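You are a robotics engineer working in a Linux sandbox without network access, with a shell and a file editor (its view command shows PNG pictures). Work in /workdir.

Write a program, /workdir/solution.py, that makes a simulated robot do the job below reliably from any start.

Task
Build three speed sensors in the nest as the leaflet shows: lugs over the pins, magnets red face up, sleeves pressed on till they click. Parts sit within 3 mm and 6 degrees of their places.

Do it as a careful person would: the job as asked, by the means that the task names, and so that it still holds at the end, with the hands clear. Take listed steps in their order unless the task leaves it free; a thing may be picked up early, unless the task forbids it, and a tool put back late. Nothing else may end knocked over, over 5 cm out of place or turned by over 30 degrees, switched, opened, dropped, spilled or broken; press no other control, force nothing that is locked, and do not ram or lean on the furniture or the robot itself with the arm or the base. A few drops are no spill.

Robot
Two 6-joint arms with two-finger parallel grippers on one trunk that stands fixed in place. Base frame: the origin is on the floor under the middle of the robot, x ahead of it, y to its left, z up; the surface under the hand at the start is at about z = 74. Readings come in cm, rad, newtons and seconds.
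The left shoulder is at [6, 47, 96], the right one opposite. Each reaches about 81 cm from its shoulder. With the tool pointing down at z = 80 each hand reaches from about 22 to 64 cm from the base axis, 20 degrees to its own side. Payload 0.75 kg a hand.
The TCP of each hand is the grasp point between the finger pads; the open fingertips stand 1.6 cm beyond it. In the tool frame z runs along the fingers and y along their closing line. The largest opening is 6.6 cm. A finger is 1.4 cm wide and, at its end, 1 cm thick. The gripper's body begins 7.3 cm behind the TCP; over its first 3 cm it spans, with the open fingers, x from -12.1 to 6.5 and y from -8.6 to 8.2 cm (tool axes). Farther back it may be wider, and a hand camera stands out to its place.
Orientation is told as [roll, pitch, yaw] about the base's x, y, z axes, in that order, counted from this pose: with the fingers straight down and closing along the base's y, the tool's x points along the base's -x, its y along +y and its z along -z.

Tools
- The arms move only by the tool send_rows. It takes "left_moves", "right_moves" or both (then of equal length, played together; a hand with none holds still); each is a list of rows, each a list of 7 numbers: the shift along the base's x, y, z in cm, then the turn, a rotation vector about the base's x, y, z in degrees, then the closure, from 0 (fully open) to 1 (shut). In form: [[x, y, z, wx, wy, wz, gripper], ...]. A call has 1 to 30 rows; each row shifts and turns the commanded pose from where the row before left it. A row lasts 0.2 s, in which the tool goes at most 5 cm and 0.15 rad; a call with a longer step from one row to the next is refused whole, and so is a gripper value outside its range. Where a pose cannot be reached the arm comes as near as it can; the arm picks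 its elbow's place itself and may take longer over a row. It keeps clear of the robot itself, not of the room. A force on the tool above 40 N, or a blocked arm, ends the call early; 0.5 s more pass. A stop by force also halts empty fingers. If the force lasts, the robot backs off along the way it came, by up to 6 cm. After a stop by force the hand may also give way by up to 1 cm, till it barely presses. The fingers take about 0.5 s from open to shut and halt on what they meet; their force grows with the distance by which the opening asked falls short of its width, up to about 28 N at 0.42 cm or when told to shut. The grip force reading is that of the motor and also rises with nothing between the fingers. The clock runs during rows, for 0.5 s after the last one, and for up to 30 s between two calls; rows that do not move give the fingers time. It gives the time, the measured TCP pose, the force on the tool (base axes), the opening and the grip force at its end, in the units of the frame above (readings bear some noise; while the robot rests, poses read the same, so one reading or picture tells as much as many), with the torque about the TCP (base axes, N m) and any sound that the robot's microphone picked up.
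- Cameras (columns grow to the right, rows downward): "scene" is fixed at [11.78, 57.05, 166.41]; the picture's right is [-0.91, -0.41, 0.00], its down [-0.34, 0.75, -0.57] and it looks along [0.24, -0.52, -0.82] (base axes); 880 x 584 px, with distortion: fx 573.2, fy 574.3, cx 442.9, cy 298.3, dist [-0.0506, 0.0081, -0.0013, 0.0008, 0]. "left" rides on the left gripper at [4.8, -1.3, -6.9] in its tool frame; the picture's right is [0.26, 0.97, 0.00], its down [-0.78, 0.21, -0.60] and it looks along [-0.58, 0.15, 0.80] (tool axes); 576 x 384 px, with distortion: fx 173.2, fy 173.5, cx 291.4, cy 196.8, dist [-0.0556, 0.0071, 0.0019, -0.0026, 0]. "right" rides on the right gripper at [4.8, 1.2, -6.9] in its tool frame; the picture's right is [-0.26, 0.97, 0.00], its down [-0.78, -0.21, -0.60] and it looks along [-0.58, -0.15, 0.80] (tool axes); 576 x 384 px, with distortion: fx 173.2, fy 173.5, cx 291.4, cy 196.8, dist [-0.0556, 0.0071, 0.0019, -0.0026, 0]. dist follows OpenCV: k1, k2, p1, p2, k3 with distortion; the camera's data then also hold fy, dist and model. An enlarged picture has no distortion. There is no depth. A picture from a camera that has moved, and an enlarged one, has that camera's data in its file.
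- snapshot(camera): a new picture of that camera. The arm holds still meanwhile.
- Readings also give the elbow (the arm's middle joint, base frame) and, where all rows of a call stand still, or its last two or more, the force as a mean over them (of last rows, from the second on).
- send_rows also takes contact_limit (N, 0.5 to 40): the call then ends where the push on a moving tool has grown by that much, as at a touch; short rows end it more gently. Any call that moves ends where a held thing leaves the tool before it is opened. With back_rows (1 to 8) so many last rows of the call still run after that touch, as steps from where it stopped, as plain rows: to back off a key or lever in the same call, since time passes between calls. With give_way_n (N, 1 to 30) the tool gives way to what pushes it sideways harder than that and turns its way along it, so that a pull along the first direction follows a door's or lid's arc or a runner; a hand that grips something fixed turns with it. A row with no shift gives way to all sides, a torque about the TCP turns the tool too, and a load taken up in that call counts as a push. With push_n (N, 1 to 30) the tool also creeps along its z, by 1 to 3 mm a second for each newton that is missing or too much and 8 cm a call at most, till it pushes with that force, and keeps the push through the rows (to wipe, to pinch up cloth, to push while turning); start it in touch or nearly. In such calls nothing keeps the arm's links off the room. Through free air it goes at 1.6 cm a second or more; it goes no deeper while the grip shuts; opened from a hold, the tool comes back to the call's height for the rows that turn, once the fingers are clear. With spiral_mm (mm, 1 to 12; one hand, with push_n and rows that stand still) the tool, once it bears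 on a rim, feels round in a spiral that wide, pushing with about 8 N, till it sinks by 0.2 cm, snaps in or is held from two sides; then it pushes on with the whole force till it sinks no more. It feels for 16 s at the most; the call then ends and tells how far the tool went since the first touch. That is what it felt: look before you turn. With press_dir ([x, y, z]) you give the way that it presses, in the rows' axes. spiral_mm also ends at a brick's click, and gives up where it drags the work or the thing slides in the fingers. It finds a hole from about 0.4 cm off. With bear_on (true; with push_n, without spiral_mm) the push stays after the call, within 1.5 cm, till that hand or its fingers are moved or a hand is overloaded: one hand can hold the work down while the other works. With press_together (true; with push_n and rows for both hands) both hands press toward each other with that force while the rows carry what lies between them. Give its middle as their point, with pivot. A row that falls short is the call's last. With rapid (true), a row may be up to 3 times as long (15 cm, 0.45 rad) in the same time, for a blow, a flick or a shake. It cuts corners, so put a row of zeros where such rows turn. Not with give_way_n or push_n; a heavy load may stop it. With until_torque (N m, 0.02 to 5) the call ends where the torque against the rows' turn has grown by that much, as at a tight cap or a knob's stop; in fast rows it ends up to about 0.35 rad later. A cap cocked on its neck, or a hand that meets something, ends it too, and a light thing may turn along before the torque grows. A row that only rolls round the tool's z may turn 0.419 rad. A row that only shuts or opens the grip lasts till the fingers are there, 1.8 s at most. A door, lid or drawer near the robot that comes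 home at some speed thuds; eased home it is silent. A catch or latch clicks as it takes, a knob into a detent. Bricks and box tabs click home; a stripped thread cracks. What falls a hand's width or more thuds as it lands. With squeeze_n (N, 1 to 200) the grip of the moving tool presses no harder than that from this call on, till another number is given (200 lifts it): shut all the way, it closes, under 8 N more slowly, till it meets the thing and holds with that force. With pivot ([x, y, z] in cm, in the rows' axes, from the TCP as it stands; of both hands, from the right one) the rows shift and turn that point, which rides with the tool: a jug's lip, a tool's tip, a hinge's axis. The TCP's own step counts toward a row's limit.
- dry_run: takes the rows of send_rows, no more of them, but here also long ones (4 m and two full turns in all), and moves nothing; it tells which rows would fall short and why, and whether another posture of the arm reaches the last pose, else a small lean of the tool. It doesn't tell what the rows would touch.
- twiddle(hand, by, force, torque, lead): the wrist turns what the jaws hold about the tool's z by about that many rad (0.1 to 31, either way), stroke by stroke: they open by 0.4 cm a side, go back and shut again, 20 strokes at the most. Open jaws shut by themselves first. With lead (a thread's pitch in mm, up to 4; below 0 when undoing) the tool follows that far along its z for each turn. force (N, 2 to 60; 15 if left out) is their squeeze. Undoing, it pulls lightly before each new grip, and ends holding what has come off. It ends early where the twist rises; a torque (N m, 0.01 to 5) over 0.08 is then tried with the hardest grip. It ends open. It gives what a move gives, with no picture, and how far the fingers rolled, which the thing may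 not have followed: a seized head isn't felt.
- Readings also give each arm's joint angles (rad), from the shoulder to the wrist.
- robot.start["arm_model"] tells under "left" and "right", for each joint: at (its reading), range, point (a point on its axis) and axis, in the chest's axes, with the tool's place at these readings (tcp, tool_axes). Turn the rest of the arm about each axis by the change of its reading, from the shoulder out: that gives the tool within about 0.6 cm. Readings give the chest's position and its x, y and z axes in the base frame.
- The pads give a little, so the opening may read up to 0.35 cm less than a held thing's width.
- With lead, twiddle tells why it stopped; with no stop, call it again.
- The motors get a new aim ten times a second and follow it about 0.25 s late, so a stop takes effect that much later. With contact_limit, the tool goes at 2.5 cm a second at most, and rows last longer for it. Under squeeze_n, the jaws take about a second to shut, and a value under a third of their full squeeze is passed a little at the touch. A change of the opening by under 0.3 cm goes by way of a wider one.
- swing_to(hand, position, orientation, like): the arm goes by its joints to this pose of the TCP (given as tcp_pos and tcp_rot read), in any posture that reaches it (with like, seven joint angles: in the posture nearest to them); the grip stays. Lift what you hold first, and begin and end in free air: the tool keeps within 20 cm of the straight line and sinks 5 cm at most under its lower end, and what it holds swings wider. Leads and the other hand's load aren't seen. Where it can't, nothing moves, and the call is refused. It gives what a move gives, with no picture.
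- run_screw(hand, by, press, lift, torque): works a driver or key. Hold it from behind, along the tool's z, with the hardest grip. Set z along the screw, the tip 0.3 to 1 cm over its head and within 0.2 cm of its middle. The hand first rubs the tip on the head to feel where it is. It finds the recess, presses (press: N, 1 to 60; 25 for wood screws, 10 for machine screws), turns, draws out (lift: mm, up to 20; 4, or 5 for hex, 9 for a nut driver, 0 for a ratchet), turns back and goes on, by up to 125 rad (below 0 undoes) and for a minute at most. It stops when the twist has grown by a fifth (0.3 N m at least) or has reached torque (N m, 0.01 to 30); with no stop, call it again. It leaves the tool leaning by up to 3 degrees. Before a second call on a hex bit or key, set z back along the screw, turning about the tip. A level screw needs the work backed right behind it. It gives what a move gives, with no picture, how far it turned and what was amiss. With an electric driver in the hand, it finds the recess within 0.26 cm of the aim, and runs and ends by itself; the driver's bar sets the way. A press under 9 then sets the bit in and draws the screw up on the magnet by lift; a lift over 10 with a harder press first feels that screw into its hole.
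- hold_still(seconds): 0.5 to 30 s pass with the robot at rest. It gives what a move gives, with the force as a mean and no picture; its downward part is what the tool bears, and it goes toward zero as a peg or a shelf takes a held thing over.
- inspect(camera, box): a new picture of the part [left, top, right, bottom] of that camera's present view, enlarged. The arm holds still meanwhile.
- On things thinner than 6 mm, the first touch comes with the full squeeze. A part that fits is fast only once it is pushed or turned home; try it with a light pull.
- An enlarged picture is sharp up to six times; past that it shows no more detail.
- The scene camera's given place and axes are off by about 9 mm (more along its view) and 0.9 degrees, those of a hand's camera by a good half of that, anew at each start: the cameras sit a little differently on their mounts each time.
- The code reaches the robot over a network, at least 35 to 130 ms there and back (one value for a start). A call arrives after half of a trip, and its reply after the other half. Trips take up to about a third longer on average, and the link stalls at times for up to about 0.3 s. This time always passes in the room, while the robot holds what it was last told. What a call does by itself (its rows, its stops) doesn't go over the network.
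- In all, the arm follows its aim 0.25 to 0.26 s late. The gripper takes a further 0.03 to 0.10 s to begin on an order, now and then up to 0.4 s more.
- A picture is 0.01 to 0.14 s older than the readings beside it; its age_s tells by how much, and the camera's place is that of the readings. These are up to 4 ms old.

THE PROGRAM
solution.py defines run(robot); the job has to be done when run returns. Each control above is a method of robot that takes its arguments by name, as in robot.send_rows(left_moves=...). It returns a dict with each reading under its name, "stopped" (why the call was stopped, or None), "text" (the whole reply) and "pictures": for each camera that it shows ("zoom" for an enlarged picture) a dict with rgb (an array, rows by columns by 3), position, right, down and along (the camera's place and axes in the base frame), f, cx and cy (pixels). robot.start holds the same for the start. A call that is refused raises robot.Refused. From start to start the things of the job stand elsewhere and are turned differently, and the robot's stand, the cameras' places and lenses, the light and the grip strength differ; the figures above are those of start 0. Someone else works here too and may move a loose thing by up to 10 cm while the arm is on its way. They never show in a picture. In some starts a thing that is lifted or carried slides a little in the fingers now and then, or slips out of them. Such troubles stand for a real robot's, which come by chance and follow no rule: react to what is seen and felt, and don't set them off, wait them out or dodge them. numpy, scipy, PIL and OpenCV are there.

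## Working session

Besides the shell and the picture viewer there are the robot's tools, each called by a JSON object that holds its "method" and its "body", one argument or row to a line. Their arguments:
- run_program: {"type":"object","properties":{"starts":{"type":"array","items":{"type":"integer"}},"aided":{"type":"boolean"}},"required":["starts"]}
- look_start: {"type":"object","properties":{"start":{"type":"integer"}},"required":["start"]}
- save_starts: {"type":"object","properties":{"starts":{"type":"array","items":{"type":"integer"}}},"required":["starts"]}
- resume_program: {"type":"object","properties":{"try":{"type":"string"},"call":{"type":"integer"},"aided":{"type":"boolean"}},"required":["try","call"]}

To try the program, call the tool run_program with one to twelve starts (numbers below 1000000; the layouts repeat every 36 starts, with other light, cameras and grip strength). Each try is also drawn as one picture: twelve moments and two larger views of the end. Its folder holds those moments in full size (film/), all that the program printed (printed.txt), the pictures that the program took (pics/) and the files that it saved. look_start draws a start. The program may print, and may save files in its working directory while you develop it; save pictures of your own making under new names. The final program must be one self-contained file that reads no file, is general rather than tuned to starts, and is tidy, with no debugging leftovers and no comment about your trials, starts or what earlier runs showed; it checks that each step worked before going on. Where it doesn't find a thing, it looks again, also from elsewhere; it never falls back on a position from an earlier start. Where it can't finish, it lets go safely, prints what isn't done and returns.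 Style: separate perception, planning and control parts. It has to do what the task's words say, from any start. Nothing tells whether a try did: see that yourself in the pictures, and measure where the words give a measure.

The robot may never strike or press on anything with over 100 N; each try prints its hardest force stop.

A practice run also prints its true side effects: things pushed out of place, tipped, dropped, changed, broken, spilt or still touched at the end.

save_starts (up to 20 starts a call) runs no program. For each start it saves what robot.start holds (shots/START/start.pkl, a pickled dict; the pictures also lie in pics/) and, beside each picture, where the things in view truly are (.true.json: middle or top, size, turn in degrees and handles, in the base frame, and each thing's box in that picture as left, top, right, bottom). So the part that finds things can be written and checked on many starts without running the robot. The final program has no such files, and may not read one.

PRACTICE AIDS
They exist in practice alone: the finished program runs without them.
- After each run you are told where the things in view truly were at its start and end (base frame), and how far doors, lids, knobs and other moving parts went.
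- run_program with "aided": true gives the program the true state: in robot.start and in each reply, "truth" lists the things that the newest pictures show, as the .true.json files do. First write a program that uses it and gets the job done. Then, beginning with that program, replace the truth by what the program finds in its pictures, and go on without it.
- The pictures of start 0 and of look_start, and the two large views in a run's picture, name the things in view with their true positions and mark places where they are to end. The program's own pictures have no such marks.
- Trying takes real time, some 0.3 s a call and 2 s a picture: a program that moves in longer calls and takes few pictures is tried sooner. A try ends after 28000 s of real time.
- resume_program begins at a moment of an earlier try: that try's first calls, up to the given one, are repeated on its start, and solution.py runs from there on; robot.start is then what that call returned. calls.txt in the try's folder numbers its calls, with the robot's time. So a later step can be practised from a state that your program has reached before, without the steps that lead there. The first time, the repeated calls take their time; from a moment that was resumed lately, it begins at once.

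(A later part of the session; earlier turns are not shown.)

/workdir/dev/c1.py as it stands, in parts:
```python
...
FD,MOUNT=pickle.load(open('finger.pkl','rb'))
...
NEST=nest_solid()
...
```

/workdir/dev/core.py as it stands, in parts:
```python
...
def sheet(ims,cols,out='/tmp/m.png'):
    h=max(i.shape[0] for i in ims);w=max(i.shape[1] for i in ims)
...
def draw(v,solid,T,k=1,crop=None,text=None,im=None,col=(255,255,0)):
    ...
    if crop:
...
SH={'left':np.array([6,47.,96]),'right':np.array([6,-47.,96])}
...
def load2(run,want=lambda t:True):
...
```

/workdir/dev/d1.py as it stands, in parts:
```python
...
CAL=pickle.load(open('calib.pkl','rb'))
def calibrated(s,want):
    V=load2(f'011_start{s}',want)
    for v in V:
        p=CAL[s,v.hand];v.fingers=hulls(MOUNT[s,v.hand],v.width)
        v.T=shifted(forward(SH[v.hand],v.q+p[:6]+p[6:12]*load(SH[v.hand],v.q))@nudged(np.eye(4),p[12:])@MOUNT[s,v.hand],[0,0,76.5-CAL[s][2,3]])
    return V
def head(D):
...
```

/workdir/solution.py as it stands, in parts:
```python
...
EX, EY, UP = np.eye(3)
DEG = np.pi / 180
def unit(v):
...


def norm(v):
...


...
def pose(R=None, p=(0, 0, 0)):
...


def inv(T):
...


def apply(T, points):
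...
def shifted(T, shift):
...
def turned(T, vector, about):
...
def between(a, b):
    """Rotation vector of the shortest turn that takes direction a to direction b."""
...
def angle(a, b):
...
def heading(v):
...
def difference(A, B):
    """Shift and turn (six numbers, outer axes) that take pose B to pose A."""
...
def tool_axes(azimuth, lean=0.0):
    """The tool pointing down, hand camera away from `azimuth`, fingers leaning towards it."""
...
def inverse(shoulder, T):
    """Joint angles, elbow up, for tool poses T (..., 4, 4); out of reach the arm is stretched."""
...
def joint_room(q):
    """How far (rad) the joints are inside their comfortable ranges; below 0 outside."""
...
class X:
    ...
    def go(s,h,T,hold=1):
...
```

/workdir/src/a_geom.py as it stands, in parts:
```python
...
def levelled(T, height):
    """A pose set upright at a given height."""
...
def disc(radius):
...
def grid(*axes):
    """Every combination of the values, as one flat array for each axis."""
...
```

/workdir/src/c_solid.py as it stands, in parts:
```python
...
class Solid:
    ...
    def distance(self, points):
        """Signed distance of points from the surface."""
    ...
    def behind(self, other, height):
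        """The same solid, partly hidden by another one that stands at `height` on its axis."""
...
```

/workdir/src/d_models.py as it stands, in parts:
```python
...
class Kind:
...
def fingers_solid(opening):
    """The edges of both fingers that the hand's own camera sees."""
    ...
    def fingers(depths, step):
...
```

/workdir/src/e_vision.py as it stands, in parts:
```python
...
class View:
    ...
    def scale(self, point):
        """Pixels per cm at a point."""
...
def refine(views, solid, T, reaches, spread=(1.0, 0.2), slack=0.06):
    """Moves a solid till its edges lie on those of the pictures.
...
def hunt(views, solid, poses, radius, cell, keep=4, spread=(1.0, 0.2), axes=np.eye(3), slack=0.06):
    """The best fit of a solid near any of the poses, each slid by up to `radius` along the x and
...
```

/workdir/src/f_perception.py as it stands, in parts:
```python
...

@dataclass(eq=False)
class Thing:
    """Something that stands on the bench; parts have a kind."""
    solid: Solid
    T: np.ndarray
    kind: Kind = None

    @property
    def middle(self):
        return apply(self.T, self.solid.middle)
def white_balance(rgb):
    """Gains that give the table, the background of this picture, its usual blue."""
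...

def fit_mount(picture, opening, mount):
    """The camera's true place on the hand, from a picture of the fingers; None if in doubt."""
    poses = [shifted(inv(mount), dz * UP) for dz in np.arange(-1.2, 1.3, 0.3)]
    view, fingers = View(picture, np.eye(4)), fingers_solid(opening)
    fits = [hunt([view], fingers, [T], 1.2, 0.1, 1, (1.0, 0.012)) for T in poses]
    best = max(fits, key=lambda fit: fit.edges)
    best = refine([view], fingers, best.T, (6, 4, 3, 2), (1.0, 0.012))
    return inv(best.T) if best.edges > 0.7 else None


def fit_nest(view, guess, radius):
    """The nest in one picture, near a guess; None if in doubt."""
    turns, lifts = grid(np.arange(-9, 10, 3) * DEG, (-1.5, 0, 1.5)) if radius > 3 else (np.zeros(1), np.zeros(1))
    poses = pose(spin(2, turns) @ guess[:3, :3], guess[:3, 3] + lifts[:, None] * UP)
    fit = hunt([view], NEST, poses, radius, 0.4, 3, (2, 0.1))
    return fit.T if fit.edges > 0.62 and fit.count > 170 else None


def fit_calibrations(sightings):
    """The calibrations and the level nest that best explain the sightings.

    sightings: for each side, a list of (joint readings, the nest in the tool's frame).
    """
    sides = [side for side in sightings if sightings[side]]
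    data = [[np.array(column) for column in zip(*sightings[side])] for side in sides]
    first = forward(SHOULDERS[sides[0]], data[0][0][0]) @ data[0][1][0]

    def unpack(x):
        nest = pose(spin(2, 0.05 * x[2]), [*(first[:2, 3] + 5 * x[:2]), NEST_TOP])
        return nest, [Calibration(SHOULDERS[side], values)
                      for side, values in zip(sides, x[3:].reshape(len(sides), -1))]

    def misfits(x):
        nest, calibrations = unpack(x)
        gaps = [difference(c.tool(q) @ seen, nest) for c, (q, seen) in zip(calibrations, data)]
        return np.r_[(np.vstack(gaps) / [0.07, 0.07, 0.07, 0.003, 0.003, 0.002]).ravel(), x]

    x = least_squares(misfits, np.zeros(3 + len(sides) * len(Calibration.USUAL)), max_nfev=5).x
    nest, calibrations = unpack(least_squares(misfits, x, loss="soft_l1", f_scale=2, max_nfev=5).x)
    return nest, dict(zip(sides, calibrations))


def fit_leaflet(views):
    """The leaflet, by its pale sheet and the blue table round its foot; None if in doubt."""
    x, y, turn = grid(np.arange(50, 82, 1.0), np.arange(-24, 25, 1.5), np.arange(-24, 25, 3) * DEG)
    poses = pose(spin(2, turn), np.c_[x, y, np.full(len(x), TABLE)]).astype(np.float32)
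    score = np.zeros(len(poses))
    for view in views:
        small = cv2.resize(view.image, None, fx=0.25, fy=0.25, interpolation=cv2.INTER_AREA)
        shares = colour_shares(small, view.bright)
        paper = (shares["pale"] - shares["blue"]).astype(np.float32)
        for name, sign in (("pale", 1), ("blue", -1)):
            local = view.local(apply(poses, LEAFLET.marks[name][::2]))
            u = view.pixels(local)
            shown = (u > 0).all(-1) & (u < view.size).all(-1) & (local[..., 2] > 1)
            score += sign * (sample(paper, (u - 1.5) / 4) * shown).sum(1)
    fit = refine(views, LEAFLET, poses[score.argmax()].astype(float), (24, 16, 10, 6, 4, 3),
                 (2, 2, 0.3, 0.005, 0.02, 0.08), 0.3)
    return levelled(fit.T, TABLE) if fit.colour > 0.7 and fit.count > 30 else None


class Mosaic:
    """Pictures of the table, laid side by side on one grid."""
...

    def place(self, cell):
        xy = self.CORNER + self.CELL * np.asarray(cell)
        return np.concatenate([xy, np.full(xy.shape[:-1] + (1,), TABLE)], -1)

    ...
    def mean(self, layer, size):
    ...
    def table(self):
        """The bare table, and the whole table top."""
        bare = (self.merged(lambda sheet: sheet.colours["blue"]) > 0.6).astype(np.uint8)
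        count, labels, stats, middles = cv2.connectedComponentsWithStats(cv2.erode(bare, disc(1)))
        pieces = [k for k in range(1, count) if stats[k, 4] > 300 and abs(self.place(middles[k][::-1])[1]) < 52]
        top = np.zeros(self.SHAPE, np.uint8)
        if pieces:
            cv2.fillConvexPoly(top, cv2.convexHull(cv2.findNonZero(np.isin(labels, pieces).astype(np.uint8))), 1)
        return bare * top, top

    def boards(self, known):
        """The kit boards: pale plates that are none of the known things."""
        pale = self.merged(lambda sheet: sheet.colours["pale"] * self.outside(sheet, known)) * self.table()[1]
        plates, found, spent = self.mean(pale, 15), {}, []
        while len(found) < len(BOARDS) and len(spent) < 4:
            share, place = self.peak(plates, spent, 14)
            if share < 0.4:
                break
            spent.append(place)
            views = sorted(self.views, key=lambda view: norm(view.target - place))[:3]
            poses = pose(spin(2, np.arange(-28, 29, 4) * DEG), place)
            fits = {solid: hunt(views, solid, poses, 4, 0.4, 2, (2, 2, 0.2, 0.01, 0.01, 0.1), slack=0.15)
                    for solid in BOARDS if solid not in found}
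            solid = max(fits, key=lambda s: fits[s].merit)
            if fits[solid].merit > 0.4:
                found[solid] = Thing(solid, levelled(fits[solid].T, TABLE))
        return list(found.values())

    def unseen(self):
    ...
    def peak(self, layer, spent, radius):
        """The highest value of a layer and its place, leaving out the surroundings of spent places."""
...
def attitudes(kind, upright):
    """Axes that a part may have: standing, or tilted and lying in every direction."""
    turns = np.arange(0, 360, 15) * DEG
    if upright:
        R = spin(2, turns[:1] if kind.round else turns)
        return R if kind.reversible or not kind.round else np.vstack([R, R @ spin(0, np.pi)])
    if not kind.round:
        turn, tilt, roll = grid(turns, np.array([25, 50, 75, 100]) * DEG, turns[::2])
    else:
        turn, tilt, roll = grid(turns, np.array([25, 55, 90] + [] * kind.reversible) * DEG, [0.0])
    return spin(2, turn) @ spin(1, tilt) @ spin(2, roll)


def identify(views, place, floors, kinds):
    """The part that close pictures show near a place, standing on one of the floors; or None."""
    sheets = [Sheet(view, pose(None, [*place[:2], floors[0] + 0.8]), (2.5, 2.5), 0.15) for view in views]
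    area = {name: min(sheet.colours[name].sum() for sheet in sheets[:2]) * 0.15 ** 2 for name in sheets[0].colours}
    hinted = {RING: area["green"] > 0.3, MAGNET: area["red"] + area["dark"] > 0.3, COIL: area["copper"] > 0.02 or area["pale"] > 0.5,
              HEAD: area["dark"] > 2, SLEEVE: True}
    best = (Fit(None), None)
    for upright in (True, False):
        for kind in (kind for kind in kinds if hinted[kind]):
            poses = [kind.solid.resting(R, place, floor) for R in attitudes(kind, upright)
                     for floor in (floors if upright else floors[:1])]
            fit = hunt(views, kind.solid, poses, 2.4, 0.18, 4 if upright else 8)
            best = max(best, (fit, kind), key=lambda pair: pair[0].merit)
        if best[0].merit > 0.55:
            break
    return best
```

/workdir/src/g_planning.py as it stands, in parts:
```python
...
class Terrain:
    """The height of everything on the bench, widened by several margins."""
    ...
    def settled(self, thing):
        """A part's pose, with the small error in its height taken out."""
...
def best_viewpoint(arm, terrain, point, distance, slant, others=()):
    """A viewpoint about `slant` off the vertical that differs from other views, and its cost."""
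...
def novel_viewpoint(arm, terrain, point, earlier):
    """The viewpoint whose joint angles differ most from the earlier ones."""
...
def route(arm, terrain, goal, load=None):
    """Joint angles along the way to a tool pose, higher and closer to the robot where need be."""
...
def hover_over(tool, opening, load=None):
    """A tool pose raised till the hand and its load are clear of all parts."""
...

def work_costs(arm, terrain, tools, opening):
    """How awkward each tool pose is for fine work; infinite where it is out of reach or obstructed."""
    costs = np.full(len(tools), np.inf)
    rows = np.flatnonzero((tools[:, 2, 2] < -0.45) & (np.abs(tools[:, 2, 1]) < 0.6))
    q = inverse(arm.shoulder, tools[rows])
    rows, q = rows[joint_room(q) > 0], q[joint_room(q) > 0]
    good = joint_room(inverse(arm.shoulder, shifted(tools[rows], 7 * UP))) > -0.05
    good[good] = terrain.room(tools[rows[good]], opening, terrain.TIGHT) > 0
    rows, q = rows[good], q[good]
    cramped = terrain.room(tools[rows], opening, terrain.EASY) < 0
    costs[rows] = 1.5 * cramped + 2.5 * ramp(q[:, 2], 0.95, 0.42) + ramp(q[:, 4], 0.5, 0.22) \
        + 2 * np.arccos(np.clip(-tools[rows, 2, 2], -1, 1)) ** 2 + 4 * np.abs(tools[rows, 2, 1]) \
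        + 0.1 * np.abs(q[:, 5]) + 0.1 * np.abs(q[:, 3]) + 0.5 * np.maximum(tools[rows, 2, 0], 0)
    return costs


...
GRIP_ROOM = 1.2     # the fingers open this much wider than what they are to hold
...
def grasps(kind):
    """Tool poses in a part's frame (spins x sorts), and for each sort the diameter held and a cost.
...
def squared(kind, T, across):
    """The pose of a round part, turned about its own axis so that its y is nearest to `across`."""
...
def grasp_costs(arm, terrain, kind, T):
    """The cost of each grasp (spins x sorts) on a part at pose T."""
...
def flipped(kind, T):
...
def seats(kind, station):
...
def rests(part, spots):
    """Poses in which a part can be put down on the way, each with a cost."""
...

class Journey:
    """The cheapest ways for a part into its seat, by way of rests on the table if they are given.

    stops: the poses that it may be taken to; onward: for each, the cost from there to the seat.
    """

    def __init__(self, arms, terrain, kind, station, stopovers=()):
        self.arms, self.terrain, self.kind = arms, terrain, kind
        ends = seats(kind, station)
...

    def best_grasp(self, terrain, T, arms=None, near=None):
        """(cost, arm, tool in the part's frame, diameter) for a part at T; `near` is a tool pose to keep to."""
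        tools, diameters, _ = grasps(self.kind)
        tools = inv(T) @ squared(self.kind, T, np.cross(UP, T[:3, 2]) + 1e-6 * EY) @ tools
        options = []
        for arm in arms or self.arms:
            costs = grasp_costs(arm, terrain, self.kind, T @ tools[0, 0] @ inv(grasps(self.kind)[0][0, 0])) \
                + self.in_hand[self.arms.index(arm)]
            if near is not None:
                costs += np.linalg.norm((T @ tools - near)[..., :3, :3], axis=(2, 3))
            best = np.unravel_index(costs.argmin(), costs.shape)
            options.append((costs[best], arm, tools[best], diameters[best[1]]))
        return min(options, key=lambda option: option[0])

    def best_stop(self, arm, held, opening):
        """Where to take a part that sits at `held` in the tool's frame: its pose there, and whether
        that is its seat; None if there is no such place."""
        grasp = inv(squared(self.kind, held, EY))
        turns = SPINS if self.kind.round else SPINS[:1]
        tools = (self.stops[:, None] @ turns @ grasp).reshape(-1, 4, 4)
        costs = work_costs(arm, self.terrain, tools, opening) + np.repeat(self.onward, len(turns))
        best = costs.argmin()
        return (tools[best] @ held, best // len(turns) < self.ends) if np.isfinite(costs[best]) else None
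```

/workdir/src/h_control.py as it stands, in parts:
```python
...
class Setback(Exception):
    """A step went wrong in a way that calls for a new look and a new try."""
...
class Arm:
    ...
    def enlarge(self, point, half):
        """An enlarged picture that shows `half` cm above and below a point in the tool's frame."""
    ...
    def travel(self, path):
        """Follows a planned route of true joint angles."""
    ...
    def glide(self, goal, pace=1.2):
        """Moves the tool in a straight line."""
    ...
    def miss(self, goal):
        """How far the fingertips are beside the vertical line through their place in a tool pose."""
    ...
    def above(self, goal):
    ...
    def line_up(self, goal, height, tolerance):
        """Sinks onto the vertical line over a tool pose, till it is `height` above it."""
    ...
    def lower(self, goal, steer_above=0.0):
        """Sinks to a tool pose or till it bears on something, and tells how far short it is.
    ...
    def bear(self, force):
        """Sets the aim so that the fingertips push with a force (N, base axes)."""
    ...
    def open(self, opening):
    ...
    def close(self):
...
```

```bash
cd /workdir; python3 - <<'E'
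s=open('src/g_planning.py').read()
a=s.index("    def best_grasp(");b=s.index("    def best_stop(")
s=s[:a]+'''    def best_grasp(self, terrain, T, near=None):
        """The best grasp on a part at T, or the best one that is much like the grasp `near`."""
        tools, diameters, _ = grasps(self.kind)
        square = squared(self.kind, T, np.cross(UP, T[:3, 2]) + 1e-6 * EY)
        tools, options = inv(T) @ square @ tools, []
        for arm, in_hand in zip(self.arms, self.in_hand):
            if near is None or near.arm is arm:
                costs = grasp_costs(arm, terrain, self.kind, square) + in_hand
                if near is not None:
                    costs += np.linalg.norm((tools - near.tool)[..., :3, :3], axis=(2, 3))
                best = np.unravel_index(costs.argmin(), costs.shape)
                options.append(Grasp(costs[best], arm, tools[best], diameters[best[1]]))
        return min(options, key=lambda grasp: grasp.cost)

'''+s[b:]
s=s.replace('''class Journey:''','''@dataclass
class Grasp:
    cost: float
    arm: object
    tool: np.ndarray        # in the part's frame
    diameter: float


class Journey:''')
s=s.replace('''def work_costs(''','''def peek(arm, terrain, tool, point, load=None):
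    """A tool pose moved level till the camera sees a point past the fingers."""
    ahead = unit(-tool[:3, 0] * [1, 1, 0])
    for _ in range(8):
        sight = apply(inv(tool), point) - arm.mount[:3, 3]
        further = shifted(tool, ahead)
        if np.arctan2(-sight[0], sight[2]) < 17 * DEG or joint_room(inverse(arm.shoulder, further)) < 0 \\
                or terrain.room(further[None], arm.width, terrain.EASY, load=load)[0] < 0:
            break
        tool = further
    return tool


def work_costs(''')
open('src/g_planning.py','w').write(s)
E
cat > src/i_job.py <<'E'


# ======================================================================================
# THE JOB
# ======================================================================================

class GiveUp(Exception):
    """The job cannot go on."""


class Bench:
    """What is known of the things on the table."""

    def __init__(self):
        self.nest, self.leaflet, self.boards, self.loose = None, None, [], []
        self.built = [[] for _ in POCKETS]
        self.bare = None

    def station(self, index):
        return self.nest.T @ pose(None, POCKETS[index] * EY)

    def stacks(self, without=None):
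        return [Thing(kind.solid, seats(kind, self.station(index))[0], kind)
                for index, kinds in enumerate(self.built) if index != without for kind in kinds]

    def plates(self):
        return [thing for thing in (self.nest, *self.boards) if thing]

    def solids(self, without=None):
        things = [self.leaflet, *self.loose, *self.stacks(without)]
        return [thing for thing in things if thing and thing is not without]

    def terrain(self, without=None):
        """The terrain, leaving out one loose part or the stack of one station."""
        return Terrain(self.plates() + self.solids(without))

    def waiting(self, kind):
        """The stations that lack a kind of part."""
        return [index for index, kinds in enumerate(self.built) if kind not in kinds]

    def parts(self, kind):
        return [thing for thing in self.loose if thing.kind is kind]

    def lacking(self):
        return [kind for kind in KINDS if len(self.parts(kind)) < len(self.waiting(kind))]

    def add(self, part):
        self.loose = [thing for thing in self.loose if norm(thing.middle - part.middle) > 1.2] + [part]

    def spots(self, terrain):
        """Free places on the table between the arms, each with a cost for lack of room."""
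        x, y = grid(np.arange(22, 58, 1.0), np.arange(-36, 36.5, 1.0))
        places = np.c_[x, y, np.full(len(x), TABLE)]
        free = cv2.distanceTransform((terrain.layers[0] < TABLE + 0.1).astype(np.uint8), cv2.DIST_L2, 5)
        inland = cv2.distanceTransform(self.table, cv2.DIST_L2, 5)[Mosaic.cells(places)] * Mosaic.CELL
        room = np.minimum(free[terrain.cells(places)] * terrain.CELL, inland)
        merit, spots = np.minimum(room, 5) - 0.03 * np.abs(y) - 0.02 * x - 99 * (room < 2.6), []
        while len(spots) < 12 and merit.max() > -9:
            best = merit.argmax()
            spots.append((places[best], 0.5 * max(4.5 - room[best], 0)))
            merit[np.linalg.norm(places - places[best], axis=1) < 6] = -99
        return spots

    def recheck(self, view, without):
        """Brings the neighbours of what a view is aimed at into line with that view."""
        for thing in self.plates() + self.loose:
            if thing is not without and thing.solid.distance(apply(inv(thing.T), view.target)) < 5:
                fit = track([view], thing, 0.6, (0.4, 0.4, 0.02, 0.002, 0.002, 0.02))
                if fit.merit > 0.4 and fit.count > 25:
                    thing.T = fit.T


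class Scout:
    """Moves the hands about in free air, and finds things with their cameras."""

    def __init__(self, robot):
        self.arms = [Arm(robot, side) for side in SHOULDERS]
        self.bench, self.active = Bench(), None

    def park(self, arm):
        home = pose(tool_axes(0.0), [31, arm.shoulder[1], 102])
        arm.travel(route(arm, self.bench.terrain(), home))
        self.active = None

    def bring(self, arm, tool, load=None, terrain=None):
        """Takes a hand to a pose above the parts, the other hand being out of the way."""
        if self.active not in (None, arm):
            self.park(self.active)
        self.active = arm
        arm.travel(route(arm, terrain or self.bench.terrain(), tool, load))

    def look(self, point, distance, slant, half, others=(), terrain=None):
        """A view of a point, by whichever hand is better placed; None if neither can see it."""
        terrain, options = terrain or self.bench.terrain(), []
        for arm in self.arms:
            tool, cost = best_viewpoint(arm, terrain, point, distance, slant, others)
            options.append((cost + 0.03 * norm(point - arm.shoulder) + 0.5 * (arm is not self.active), arm, tool))
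        _, arm, tool = min(options, key=lambda option: option[0])
        if tool is None:
            return None
        self.bring(arm, tool, terrain=terrain)
        arm.open(FULL_OPENING)
        return arm.view(point, half)

    def check_cameras(self):
        for arm in self.arms:
            self.park(arm)
        for arm in self.arms:
            for attempt in range(6):
                if attempt:
                    arm.glide(shifted(arm.tool, [2, -0.04 * arm.shoulder[1], -2]))
                arm.open(FULL_OPENING - 0.8 * (attempt % 3))
                picture = arm.enlarge(FINGERTIP - 0.5 * UP, 4.1)
                mount = fit_mount(picture, arm.width, arm.stated_mount)
                if mount is not None:
                    arm.mount, arm.gains = mount, white_balance(picture["rgb"])
                    break
            else:
                raise GiveUp(f"the {arm.side} camera does not make out its own fingers")
            arm.open(FULL_OPENING)

    def find_nest(self):
        views = []
        for x, y in [(44, 0), (44, -10), (44, 10), (52, 0), (36, 0), (44, -20), (44, 20)] * 2:
            point = np.array([x, y, NEST_TOP])
            views.append(self.look(point, 32, 0.3, 15, views[-3:]))
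            T = views[-1] and fit_nest(views[-1], pose(None, point), 11)
            if T is not None:
                self.bench.nest = Thing(NEST, levelled(T, NEST_TOP))
                return
        raise GiveUp("the nest is nowhere to be seen")

    def calibrate(self):
        """Learns both arms' errors from many views of the nest."""
        sightings, nest = {side: [] for side in SHOULDERS}, self.bench.nest
        for arm in sorted(self.arms, key=lambda arm: arm is not self.active):
            seen, tried = sightings[arm.side], [arm.q]
            while len(seen) < 12 and len(tried) <= 30:
                terrain, point = self.bench.terrain(), apply(nest.T, [-0.8, 0, 0])
                self.bring(arm, novel_viewpoint(arm, terrain, point, tried), terrain=terrain)
                view = arm.view(point, 11)
                tried.append(view.q)
                T = fit_nest(view, nest.T, 6 if len(seen) < 6 else 2.5)
                if T is not None:
                    seen.append((view.q, arm.mount @ inv(view.T) @ T))
                    if len(seen) in (1, 3, 6, 12) or len(tried) > 20:
                        nest.T, calibrations = fit_calibrations(sightings)
                        for each in self.arms:
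                            each.calibration = calibrations.get(each.side, each.calibration)
            if len(seen) < 6:
                raise GiveUp(f"the {arm.side} camera does not make out the nest")

    def overview(self, points, slant):
        terrain = self.bench.terrain()
        views = (self.look(np.array([x, y, TABLE]), 30, slant, 13, terrain=terrain) for x, y in points)
        return [view for view in views if view]

    def survey(self, shift=0.0, slant=0.0):
        """Looks over the whole table for the fixtures and the parts."""
        bench, side = self.bench, self.active.shoulder[1] / 47 if self.active else 1
        rows = [(x, side * y + shift) for k, y in enumerate((46, 28, 10, -8, -26, -44))
                for x in (31, 47, 63)[::(-1) ** k]]
        views, spent = self.overview(rows, slant), []
        for y in (0, 18, -18, 9, -9, None):
            T = fit_leaflet([view for view in views if view.target[0] > 55 and abs(view.target[1]) < 36])
            if T is not None:
                bench.leaflet = Thing(LEAFLET, T)
            if bench.leaflet or y is None:
                break
            views += self.overview([(66, y)], 0.7)
        for _ in range(8):
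            mosaic = Mosaic(views)
            bench.table = mosaic.table()
            share, place = mosaic.peak(mosaic.mean(mosaic.unseen() * self.region(), 2), spent, 8)
            if share < 0.5:
                break
            spent.append(place)
            views += self.overview([place[:2]], slant)
        found = mosaic.boards([thing for thing in (bench.nest, bench.leaflet) if thing])
        bench.boards = found + [old for old in bench.boards if all(old.solid is not new.solid for new in found)]
        self.examine(mosaic, 40)

    def region(self):
        """The cells of the table that either hand can reach."""
        places = Mosaic.place(np.stack(np.indices(Mosaic.SHAPE), -1))
        reach = np.min([np.linalg.norm((places - shoulder)[..., :2], axis=-1) for shoulder in SHOULDERS.values()], 0)
        region = self.bench.table * (reach < 72) * (places[..., 0] < 74)
        if self.bench.leaflet:
            local = apply(inv(self.bench.leaflet.T), places)
            region *= (local[..., 0] < 0) | (np.abs(local[..., 1]) > 22)
        return region.astype(np.float32)

    def examine(self, mosaic, tries):
        """Takes a close look at whatever a mosaic hints at, till no part is lacking."""
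        bench, region, spent = self.bench, self.region(), []
        while bench.lacking() and len(spent) < tries:
            hints = mosaic.hints(bench.plates(), bench.solids(), region)
            strength, place = mosaic.peak(hints, spent, 2.2)
            if strength < 0.2:
                break
            if self.active:
                near = np.linalg.norm(mosaic.place(np.stack(np.indices(mosaic.SHAPE), -1)) - self.active.tool[:3, 3], axis=-1)
                _, place = mosaic.peak((hints > min(0.7 * strength, 0.9)) * (hints == cv2.dilate(hints, disc(5))) * (300 - near), spent, 2.2) \
                    if strength > 0.9 else (0, place)
            spent.append(place)
            self.identify(place)

    def identify(self, place):
        bench, views, terrain = self.bench, [], self.bench.terrain()
        floors = Terrain(bench.plates()).floors(place)
        point, kinds = np.r_[place[:2], floors[0] + 1], [kind for kind in KINDS if bench.waiting(kind)]
        for count in (2, 3):
            while len(views) < count:
                views.append(self.look(point, 19, 0.45, 4.6, views, terrain))
                if views[-1] is None:
                    return
            fit, kind = identify(views, point, floors, kinds)
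            if fit.merit > 0.55 or fit.merit < 0.25:
                break
            point = apply(fit.T, kind.solid.middle)
        if fit.merit > 0.4:
            bench.add(Thing(kind.solid, righted(kind, fit.T), kind))

    def search(self, kind, last_seen):
        """Looks for lacking parts, first where one was last seen and then everywhere."""
        enough = lambda: kind not in self.bench.lacking()
        if last_seen is not None:
            x, y = last_seen[:2]
            self.examine(Mosaic(self.overview([(x - 4, y - 6), (x + 4, y + 6)], 0.2)), 6)
        for shift, slant in ((-6, 0.35), (3, 0.6)):
            if not enough():
                self.survey(shift, slant)


class Job:
    """Builds the sensors, one kind of part after the other."""

    def __init__(self, robot):
        self.scout = Scout(robot)
        self.arms, self.bench = self.scout.arms, self.scout.bench
        self.last_seen = None

    def prepare(self):
        self.scout.check_cameras()
        self.scout.find_nest()
        self.scout.calibrate()
        self.scout.survey()

    def build(self):
        for kind in KINDS:
            for _ in range(20):
                if not self.bench.waiting(kind):
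                    break
                self.advance(kind)
            else:
                raise GiveUp(f"a {kind.name} will not go into its place")

    def advance(self, kind):
        if kind in self.bench.lacking():
            self.scout.search(kind, self.last_seen)
        if not self.bench.parts(kind):
            raise GiveUp(f"a {kind.name} is nowhere to be seen")
        try:
            self.move(*self.choose(kind))
        except Setback as setback:
            print(f"{kind.name}: {setback}")
            self.withdraw()

    def withdraw(self):
        arm = self.scout.active
        if arm:
            arm.glide(hover_over(arm.tool, arm.width))

    def choose(self, kind):
        """The next part, its station and its journey."""
        bench = self.bench
        parts, stations = bench.parts(kind), bench.waiting(kind)
        journeys = {index: Journey(self.arms, bench.terrain(index), kind, bench.station(index)) for index in stations}
        costs = {}
        for part in parts:
            terrain = bench.terrain(part)
            for index in stations:
                costs[part, index] = min(journeys[index].best_grasp(terrain, terrain.settled(part)).cost, 12)
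        count = min(len(parts), len(stations))
        pairings = [list(zip(some, places)) for some in itertools.combinations(parts, count)
                    for places in itertools.permutations(stations, count)]
        part, index = min(min(pairings, key=lambda pairs: sum(map(costs.get, pairs))), key=costs.get)
        if costs[part, index] < 7:
            return part, index, journeys[index]
        return part, index, self.detour(part, index)

    def detour(self, part, index):
        bench = self.bench
        terrain = Terrain(bench.plates() + [thing for thing in bench.solids(index) if thing is not part])
        return Journey(self.arms, terrain, part.kind, bench.station(index), rests(part, bench.spots(terrain)))

    def move(self, part, index, journey):
        """Takes a part one step on: into its seat, or to a rest from which that can be reached."""
        arm, held = self.pick(part, journey)
        try:
            opening = arm.grip + GRIP_ROOM
            stop = journey.best_stop(arm, held, opening) or self.detour(part, index).best_stop(arm, held, opening)
            T, is_seat = stop or (part.T, False)
            if is_seat:
                self.insert(arm, part.kind, held, T, index)
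            else:
                self.put_down(arm, part.kind, held, T)
        except Lost:
            self.last_seen = arm.tool[:3, 3]
            raise

    def confirm(self, part, views):
        fit = track(views, part, 1.0, (0.5, 0.5, 0.15, 0.03, 0.03, 0.2))
        if fit.merit < 0.33:
            self.bench.loose.remove(part)
            raise Setback("it is not where it was seen")
        part.T = righted(part.kind, fit.T)

    def pick(self, part, journey):
        """Grips and lifts a part; gives the arm and the part's pose in the tool's frame."""
        bench, self.last_seen = self.bench, part.middle
        terrain = bench.terrain(part)
        grasp = journey.best_grasp(terrain, terrain.settled(part))
        if not np.isfinite(grasp.cost):
            bench.loose.remove(part)
            raise Setback("no grip on it leads to its place")
        arm, opening = grasp.arm, grasp.diameter + GRIP_ROOM
        self.scout.bring(arm, peek(arm, terrain, hover_over(part.T @ grasp.tool, FULL_OPENING), part.middle))
        views = [arm.view(part.middle, 4.5)]
        self.confirm(part, views)
        bench.recheck(views[0], part)
        terrain = bench.terrain(part)
        grasp = journey.best_grasp(terrain, terrain.settled(part), grasp)
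        if not np.isfinite(grasp.cost):
            raise Setback("there is no room for the fingers")
        arm.open(grasp.diameter + GRIP_ROOM)
        self.scout.bring(arm, hover_over(part.T @ grasp.tool, arm.width))
        arm.glide(shifted(part.T @ grasp.tool, 2.4 * UP))
        self.confirm(part, views + [arm.view(part.middle, part.solid.radius + 0.8)])
        tool = part.T @ grasp.tool
        arm.line_up(tool, 1.2, 0.1)
        arm.lower(tool)
        arm.close()
        bench.loose.remove(part)
        if not -0.5 < arm.width - grasp.diameter < 0.45:
            arm.open(max(arm.width + 0.6, grasp.diameter + GRIP_ROOM))
            raise Setback("the fingers did not close on it")
        arm.grip, held = arm.width, inv(arm.tool) @ part.T
        arm.glide(hover_over(arm.tool, arm.width, self.load(part.kind, held)))
        return arm, self.in_hand(arm, part.kind, held)

    @staticmethod
    def load(kind, held):
        return apply(held, kind.solid.creases[::5, :3])

    def in_hand(self, arm, kind, held):
        """Where a part sits in the tool's frame, as the hand's camera sees it."""
        view = arm.view(apply(arm.tool @ held, kind.solid.middle), kind.solid.radius + 0.4)
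        fit = fit_held(view, kind, view.T @ inv(arm.mount), held)
        return arm.mount @ inv(view.T) @ fit.T if fit.merit > 0.3 else held

    def let_go(self, arm):
        arm.bear(np.zeros(3))
        arm.open(arm.width + GRIP_ROOM)
        arm.glide(hover_over(arm.tool, arm.width))

    def put_down(self, arm, kind, held, T):
        self.scout.bring(arm, hover_over(T @ inv(held), arm.width, self.load(kind, held)), self.load(kind, held))
        held = self.in_hand(arm, kind, held)
        tool = T @ inv(held)
        arm.glide(shifted(tool, 1.0 * UP))
        arm.lower(shifted(tool, -0.4 * UP), 0.7)
        part = Thing(kind.solid, arm.tool @ held, kind)
        self.let_go(arm)
        self.bench.add(part)

    def find_station(self, arm, index, load=None):
        """The pose of a station's pocket or, once that is in, of its head."""
        bench = self.bench
        station, stack = bench.station(index), bench.built[index]
        point = apply(station, [-0.8, 0, 1.2 if stack else 0])
        arm.glide(peek(arm, bench.terrain(), arm.tool, point, load))
        view = arm.view(point, 3.6 if stack else 5.0)
        if not stack:
            fit = track([view], bench.nest, 0.8, (0.5, 0.5, 0.15, 0.004, 0.004, 0.02))
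            station = fit.T @ pose(None, POCKETS[index] * EY)
        else:
            solid = functools.reduce(lambda both, kind: both.behind(kind.solid, kind.seat), stack[1:], HEAD.solid)
            fit = track([view], Thing(solid, station), 0.8, (0.5, 0.5, 0.15, 0.004, 0.004, 0.05))
            station = fit.T
        if fit.merit < 0.3:
            raise Setback("its station is not as it should be")
        return station

    def insert(self, arm, kind, held, seat, index):
        """Lowers a held part into its seat and lets go."""
        bench = self.bench
        on_station = inv(bench.station(index)) @ seat
        hover = hover_over(seat @ inv(held), arm.width, self.load(kind, held))
        self.scout.bring(arm, shifted(hover, 0.6 * UP), self.load(kind, held))
        for attempt in range(4):
            station = self.find_station(arm, index, self.load(kind, held))
            held = self.in_hand(arm, kind, held)
            tool = station @ on_station @ inv(held)
            mouth = kind.mouth - kind.seat
            arm.glide(hover_over(tool, arm.width, self.load(kind, held)))
            arm.glide(shifted(tool, (mouth + 0.9) * UP))
            arm.line_up(tool, mouth + 0.25, 0.04)
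            left = arm.lower(shifted(tool, -0.15 * UP), mouth + 0.1) - 0.15
            if left < (0.8 if kind is SLEEVE else 0.3):
                break
            arm.bear(np.zeros(3))
            arm.glide(hover_over(arm.tool, arm.width, self.load(kind, held)))
        else:
            raise GiveUp("it does not go in")
        self.let_go(arm)
        bench.built[index].append(kind)
        if kind is SLEEVE:
            self.press(index)

    def press(self, index):
        bench = self.bench
        terrain, top = bench.terrain(index), apply(bench.station(index), (SLEEVE.seat + 3.56) * UP)
        turn, lean = grid(np.arange(24) * 15 * DEG, np.arange(0, 41, 5) * DEG)
        R = tool_axes(turn, lean)
        tools = pose(R, top - (R @ (FINGERTIP + 0.5 * np.minimum(lean / 0.1, 1)[:, None] * EX)[..., None])[..., 0])
        costs = np.array([work_costs(arm, terrain, tools, 0.0) + 2 * lean for arm in self.arms])
        side, best = np.unravel_index(costs.argmin(), costs.shape)
        arm, on_station = self.arms[side], inv(bench.station(index)) @ tools[best]
        self.scout.bring(arm, shifted(tools[best], 3 * UP))
        arm.close()
        tool = self.find_station(arm, index) @ on_station
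        arm.glide(shifted(tool, 1.8 * UP))
        arm.line_up(tool, 1.0, 0.1)
        arm.lower(shifted(tool, -0.2 * UP), 1.0)
        for force in (5, 10, 15, 20, 25, 30, 35):
            arm.bear(-force * UP)
            if "click" in arm.reply["text"]:
                break
        arm.bear(np.zeros(3))
        arm.glide(shifted(arm.tool, 3 * UP))

    def finish(self):
        if self.scout.active:
            self.scout.park(self.scout.active)


def run(robot):
    job = Job(robot)
    try:
        job.prepare()
        job.build()
    except GiveUp as reason:
        print("Not finished:", reason)
    job.finish()
E
python3 - <<'E'
s=open('/workdir/src/f_perception.py').read()
s=s.replace('''    def place(self, cell):
        xy = self.CORNER + self.CELL * np.asarray(cell)
''','''    @classmethod
    def cells(cls, places):
        return tuple(np.round((places[..., :2] - cls.CORNER) / cls.CELL).astype(int).T)

    @classmethod
    def place(cls, cell):
        xy = cls.CORNER + cls.CELL * np.asarray(cell)
''')
s=s.replace('"""The bare table, and the whole table top."""','"""1 on the table top."""').replace("return bare * top, top","return top").replace("self.table()[1]","self.table()")
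s=s.replace("np.array([25, 55, 90] + [] * kind.reversible)","np.array([25, 55, 90])")
s+='''

def righted(kind, T):
    """A part's pose with its axis exactly vertical if it is nearly so, and pointing up if it may."""
    if kind.reversible and T[2, 2] < 0:
        T = flipped(kind, T)
    tilt = between(T[:3, 2], UP * np.sign(T[2, 2]))
    return turned(T, tilt, apply(T, kind.solid.middle)) if norm(tilt) < 4 * DEG else T


def track(views, thing, radius, spread):
    """The fit of a thing close to where it is thought to be."""
    if thing.solid.radius < 6:
        return hunt(views, thing.solid, [thing.T], radius, 0.1, 1, spread)
    wide = radius * views[0].scale(views[0].target)
    return refine(views, thing.solid, thing.T, [max(wide * share, 2) for share in (1, 0.6, 0.35, 0.2, 0.1, 0)], spread)


def fit_held(view, kind, tool, held):
    """The fit of a part between the fingers; it may have slid, or turned about the line of the grip."""
    T, grip, axes = tool @ held, apply(tool, FINGERTIP), view.T[:3, :3]
    fit = hunt([view], kind.solid, [T], 0.3, 0.07, 1, (0.3, 0.12), axes)
    if fit.merit < 0.6:
        poses = [shifted(turned(T, tool[:3, 1] * a * DEG, grip), tool[:3, 2] * d)
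                 for a in (0, -10, 10, -22, 22, -38, 38, -60, 60, -85, 85) for d in (-0.3, 0, 0.4)]
        fit = max(fit, hunt([view], kind.solid, poses, 0.7, 0.09, 8, (0.4, 0.15), axes), key=lambda f: f.merit)
    return fit
'''
open('/workdir/src/f_perception.py','w').write(s)
E
cat > dev/hooks.py <<'E'


# ---------------- development hooks ----------------
import pickle,sys,time,traceback,os
np.set_printoptions(precision=2,suppress=True,linewidth=200)
class Dev:
    calls=0;clock=0;pics=0;views=[];fits=[];steps=[];log=None;truth=None;job=None
def say(*a):
    print(f'[{Dev.calls} {Dev.clock:.0f}s]',*a,file=Dev.log,flush=True)
class Spy:
    def __init__(s,robot): s.r=robot;s.start=robot.start;s.Refused=robot.Refused
    def __getattr__(s,name):
        def call(**kw):
            r=getattr(s.r,name)(**kw);Dev.calls+=1;Dev.clock=r.get('clock',Dev.clock);Dev.pics+=len(r['pictures'])
            if r.get('truth'): Dev.truth=r['truth']
            if name!='inspect':
                Dev.steps.append((Dev.calls,kw,{k:v for k,v in r.items() if k not in('pictures','text','truth')}))
                extra=[l for l in r['text'].split('\n') if any(w in l.lower() for w in('sound','click','thud','hear','short'))]
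                if r['stopped'] or extra: say('   !!',r['stopped'],extra)
            return r
        return call
def short(T,solid=None):
    p=T[:3,3] if solid is None else apply(T,solid.middle)
    return f'{p} tilt {angle(T[:3,2],UP)/DEG:.1f} yaw {heading(T[:3,0])/DEG:.0f}'
def hook(owner,name,after=None,before=None):
    f=owner[name] if isinstance(owner,dict) else getattr(owner,name)
    def g(*a,**k):
        if before: before(*a,**k)
        r=f(*a,**k)
        if after: after(r,*a,**k)
        return r
    if isinstance(owner,dict): owner[name]=g
    else: setattr(owner,name,g)
def _view(v,arm,point,half):
    v.n=Dev.pics;Dev.views.append(dict(n=v.n,call=Dev.calls,side=arm.side,T=v.T,f=v.f,c=v.centre,fingers=v.fingers,target=point,gains=arm.gains,mount=arm.mount,width=arm.width,by=sys._getframe(2).f_code.co_name))
def _name(solid): return next((k.name for k in KINDS if k.solid.creases is solid.creases),'nest' if solid is NEST else 'other')
def _fit(tag,views,solid,fit,T0=None):
    Dev.fits.append(dict(tag=tag,views=[v.n for v in views],solid=_name(solid),bodies=solid.bodies,T=fit.T,T0=T0,edges=fit.edges,colour=fit.colour,count=fit.count,call=Dev.calls))
    d='' if T0 is None else f'moved {apply(fit.T,solid.middle)-apply(T0,solid.middle)} {difference(fit.T,T0)[3:]/DEG}'
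    say(f'  #{len(Dev.fits)-1} {tag} {_name(solid)} e{fit.edges:.2f} c{fit.colour:.2f} n{fit.count}',short(fit.T,solid) if T0 is None else d)
G=globals()
hook(Arm,'view',_view)
hook(G,'identify',lambda r,views,place,*a:_fit('identify',views,r[1].solid,r[0]) if r[1] else say('  identify nothing',place))
hook(G,'track',lambda r,views,thing,*a:_fit(sys._getframe(2).f_code.co_name,views,thing.solid,r,thing.T))
hook(G,'fit_held',lambda r,view,kind,tool,held:_fit('held',[view],kind.solid,r,tool@held))
hook(G,'fit_mount',lambda r,p,o,m:say('mount',None if r is None else difference(r,m)*[1,1,1,57,57,57]))
hook(G,'fit_nest',lambda r,v,g,rad:r is None and say('nest missed',v.n))
hook(G,'fit_leaflet',lambda r,v:say('leaflet',None if r is None else short(r)))
hook(Mosaic,'boards',lambda r,*a:say('boards',[short(b.T) for b in r]))
hook(Scout,'calibrate',lambda r,s:say('nest',short(s.bench.nest.T),[(a.calibration.offsets*1e3).round() for a in s.arms]))
hook(Journey,'best_stop',lambda r,j,arm,held,o:say('  stop',r and (short(r[0]),r[1])))
hook(Arm,'line_up',lambda r,a,g,h,t:say(f'  lined up: miss {a.miss(g):.3f} above {a.above(g)-h:.2f}'))
hook(Arm,'lower',lambda r,a,g,*k:say(f'  lowered: left {r:.2f} off {(apply(a.tool,FINGERTIP)-apply(g,FINGERTIP))[:2]} turn {difference(a.tool,g)[3:]/DEG} F {a.reply[a.side+"_wrist_force"]}'))
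hook(Arm,'close',lambda r,a:say('  closed',a.width,a.reply[a.side+'_finger_force']))
hook(Arm,'bear',lambda r,a,F:norm(F)>0 and say('  bear',F,apply(a.tool,FINGERTIP),a.reply[a.side+'_wrist_force']))
def _grasp(r,j,terrain,T,near=None):
    if sys._getframe(2).f_code.co_name=='pick':
        W=T@r.tool;say(f'  grasp {r.arm.side} cost {r.cost:.1f} d {r.diameter} lean {np.arcsin(-W[2,0])/DEG:.0f} az {heading(W[:3,1])/DEG-90:.0f} q {inverse(r.arm.shoulder,W)}')
hook(Journey,'best_grasp',_grasp)
hook(Job,'move',None,lambda j,part,index,jo:say('MOVE',part.kind.name,short(part.T,part.solid),'to',index,'stops',len(jo.stops)))
def _state(job,kind):
    robots=[a.robot for a in job.arms]
    for a in job.arms: a.robot=None
    pickle.dump(dict(arms=[{k:(v.__dict__ if k=='calibration' else v) for k,v in a.__dict__.items()} for a in job.arms],active=job.scout.active and job.scout.active.side,
        nest=job.bench.nest.T,leaflet=job.bench.leaflet and job.bench.leaflet.T,boards=[(BOARDS.index(b.solid),b.T) for b in job.bench.boards],loose=[(KINDS.index(t.kind),t.T) for t in job.bench.loose],
        built=[[KINDS.index(k) for k in b] for b in job.bench.built],table=job.bench.table,last=job.last_seen),open(f'state{Dev.calls}.pkl','wb'))
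    for a,r in zip(job.arms,robots): a.robot=r
    say('STATE',kind.name)
hook(Job,'advance',None,_state)
def restore(job,path):
    S=pickle.load(open(path,'rb'));b=job.bench
    for a,d in zip(job.arms,S['arms']):
        a.calibration.__dict__.update(d['calibration']);a.__dict__.update({k:v for k,v in d.items() if k not in('robot','calibration')})
        if a.side==S['active']: job.scout.active=a
    b.nest=Thing(NEST,S['nest']);b.leaflet=None if S['leaflet'] is None else Thing(LEAFLET,S['leaflet']);b.boards=[Thing(BOARDS[i],T) for i,T in S['boards']]
    b.loose=[Thing(KINDS[i].solid,T,KINDS[i]) for i,T in S['loose']];b.built=[[KINDS[i] for i in k] for k in S['built']];b.table=S['table'];job.last_seen=S['last']
_print=print
def print(*a,**k):
    _print(*a,**k)
    if 'file' not in k: say('>>',*a)
_run=run
def run(robot):
    Dev.log=open('log.txt','w');t0=time.process_time()
    if RESUME:
        Dev.calls=RESUME[1];Job.prepare=lambda j:restore(j,f'/workdir/runs/{RESUME[0]}/state{RESUME[1]}.pkl')
        if 'left' not in robot.start['pictures']:
            st=pickle.load(open('/workdir/shots/0/start.pkl','rb'));robot.start.update({k:v for k,v in st.items() if k not in robot.start or k=='pictures'})
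    try: _run(Spy(robot))
    except Exception: say(traceback.format_exc());_print(traceback.format_exc()[-600:])
    say('END cpu',round(time.process_time()-t0));pickle.dump((Dev.views,Dev.fits,Dev.steps),open('log.pkl','wb'))
E
cat > mk.py <<'E'
#!/usr/bin/env python3
"""mk.py final | dev [try call] [extra.py]"""
import glob,sys
s=''.join(open(f).read() for f in sorted(glob.glob('/workdir/src/*.py')))
a=sys.argv[1:]
if a[0]!='final':
    extra=[x for x in a[1:] if x.endswith('.py')];a=[x for x in a if x not in extra]
    s+=f'\nRESUME={(a[1],int(a[2])) if len(a)>2 else None}\n'+open('/workdir/dev/hooks.py').read()+''.join(open(x).read() for x in extra)
compile(s,'solution.py','exec');open('/workdir/solution.py','w').write(s)
E
chmod +x mk.py; ./mk.py dev; cd dev; export OMP_NUM_THREADS=1; cat > t2.py <<'E'
from d1 import *
from core import *
for s in (4,19,10,18,14,7):
    V=load2(f'011_start{s}',lambda t:t=='finger')
    for h in SH:
        v=[v for v in V if v.hand==h][0];t=time.time()
        m=fit_mount(dict(rgb=v.image,f=v.f,cx=v.centre[0],cy=v.centre[1]),v.width,v.M)
        print(s,h,None if m is None else difference(m,MOUNT[s,h])*[1,1,1,57,57,57],None if m is None else apply(inv(m),FINGERTIP)-apply(inv(MOUNT[s,h]),FINGERTIP),round(time.time()-t,1),white_balance(v.image))
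for k in KINDS: t=time.time();print(k.name,grasps(k)[0].shape,round(time.time()-t,2))
E
python3 t2.py
```

```text
4 left [ 0.02  -0.01   0.13  -0.042 -0.499 -0.059] [ 0.013  0.007 -0.105] 0.9 [0.983 1.    1.018]
4 right [ 0.045  0.005  0.105  0.003 -0.616  0.038] [-0.013  0.    -0.068] 0.8 [0.985 1.    1.033]
19 left [ 0.023 -0.022  0.106 -0.09  -0.489 -0.095] [ 0.013  0.003 -0.078] 0.7 [0.948 1.    1.078]
19 right [ 0.039  0.006  0.102  0.013 -0.526  0.04 ] [-0.012  0.002 -0.075] 0.7 [0.948 1.    1.092]
10 left [ 0.038 -0.014  0.095 -0.034 -0.539 -0.066] [ 0.014  0.    -0.065] 0.7 [1.025 1.    0.965]
10 right [ 0.028 -0.021  0.093 -0.106 -0.481 -0.059] [-0.009  0.002 -0.069] 0.7 [1.006 1.    0.983]
18 left [ 0.035 -0.001  0.105  0.006 -0.52  -0.014] [ 0.013  0.    -0.076] 0.8 [0.995 1.    0.998]
18 right [-0.164 -0.145  0.562  1.032  0.052 -0.656] [ 0.192  0.119 -0.565] 1.0 [1.003 1.    0.982]
14 left [ 0.031 -0.023  0.09  -0.102 -0.514 -0.077] [ 0.013  0.001 -0.066] 0.7 [0.978 1.    1.065]
14 right [ 0.036 -0.004  0.099 -0.026 -0.534  0.005] [-0.012  0.    -0.073] 0.7 [0.975 1.    1.045]
7 left [ 0.035 -0.009  0.104 -0.026 -0.513 -0.051] [ 0.012  0.003 -0.079] 0.8 [1.018 1.    0.96 ]
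7 right [ 0.015  0.004  0.12   0.032 -0.504  0.05 ] [-0.01   0.007 -0.097] 0.8 [1.051 1.    0.968]
head (1, 1232, 4, 4) 0.23
ring (24, 48, 4, 4) 0.0
magnet (24, 48, 4, 4) 0.0
coil (24, 48, 4, 4) 0.0
sleeve (24, 96, 4, 4) 0.0
```

```bash
cd /workdir/dev; export OMP_NUM_THREADS=1; cat > t2.py <<'E'
from d1 import *
from core import *
print(FD)
ims=[]
for s in (4,19,10,18,14,7):
    V=load2(f'011_start{s}',lambda t:t=='finger')
    for h in SH:
        v=[v for v in V if v.hand==h][0];v.T=np.eye(4)
        m=fit_mount(dict(rgb=v.image,f=v.f,cx=v.centre[0],cy=v.centre[1]),v.width,v.M)
        f=refine([v],fingers_solid(v.width),inv(m),(3,2),(1,.012));f0=refine([v],fingers_solid(v.width),inv(MOUNT[s,h]),(2,),(1e-3,1e-5))
        print(s,h,v.width,difference(m,v.M)*[1,1,1,57,57,57],f.edges,f0.edges)
        if s==4: ims.append(draw(v,fingers_solid(v.width),inv(m),1.4))
sheet(ims,2)
E
python3 t2.py
```

```text
{'xa': np.float64(0.8616967554395226), 'xb': np.float64(-0.13746451035881885), 'y0': np.float64(-0.0029582350227260056), 't0': np.float64(0.1727616995690804), 'sa': np.float64(0.18558982830201706), 'sb': np.float64(0.3668500153860407), 'st': np.float64(0.34796120849027984), 'sy': np.float64(0.09892083375704766), 'wx': np.float64(0.22732289827930463), 'wz': np.float64(-0.29642699142799783), 'wa': np.float64(0.18770858845024185), 'wb': np.float64(0.3699783074266779), 'zt': np.float64(1.4929866270742185)}
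4 left 6.58 [ 0.103  0.278 -0.299  0.116 -0.131  0.204] 0.9803921568627451 0.41830065359477125
4 right 6.61 [0.097 0.052 0.388 0.238 0.052 0.338] 0.9640287769784173 0.7357142857142858
19 left 6.6 [ 0.138  0.016  0.375  0.404  0.21  -0.313] 0.9574468085106383 0.6126760563380281
19 right 6.61 [-0.13   0.105 -0.6   -0.568 -0.023  0.009] 0.9869281045751634 0.7402597402597403
10 left 6.61 [-0.078  0.27   0.12  -0.482 -0.168 -0.252] 0.9864864864864865 0.7702702702702703
10 right 6.59 [ 0.048 -0.616  0.625 -0.275 -0.187 -0.134] 0.9831932773109243 0.6134453781512605
18 left 6.59 [ 0.357  0.076 -0.327  0.366  0.086 -0.116] 0.9210526315789473 0.7058823529411765
18 right 6.61 [ 0.073  0.666  0.526 -0.331  0.216 -0.052] 0.9407407407407408 0.2867132867132867
14 left 6.61 [-0.622  0.136  0.528  0.241 -0.292  0.014] 0.9779411764705882 0.6764705882352942
14 right 6.6 [-0.01   0.143 -0.175 -0.016 -0.577  0.166] 0.98 0.6933333333333334
7 left 6.6 [-0.065 -0.162 -0.605 -0.026 -0.442  0.516] 0.9738562091503268 0.7012987012987013
7 right 6.61 [-0.255  0.022  0.749 -0.204 -0.348  0.502] 0.984375 0.4153846153846154
```

View /tmp/m.png

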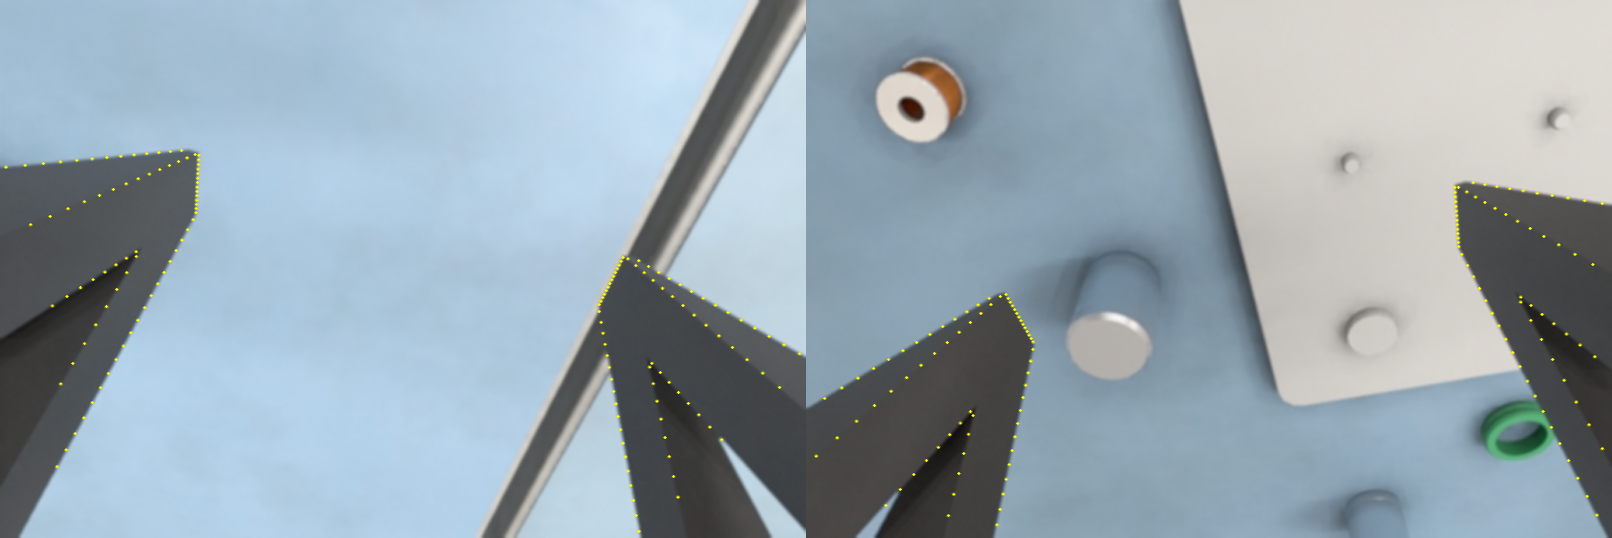

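```bash
cd /workdir; sed -i 's/best.edges > 0.7 else/best.edges > 0.8 else/' src/f_perception.py; sed -i '1i import os\nos.environ.setdefault("OMP_NUM_THREADS", "1")' /dev/null; ./mk.py dev
```

```text
sed: couldn't edit /dev/null: not a regular file
```

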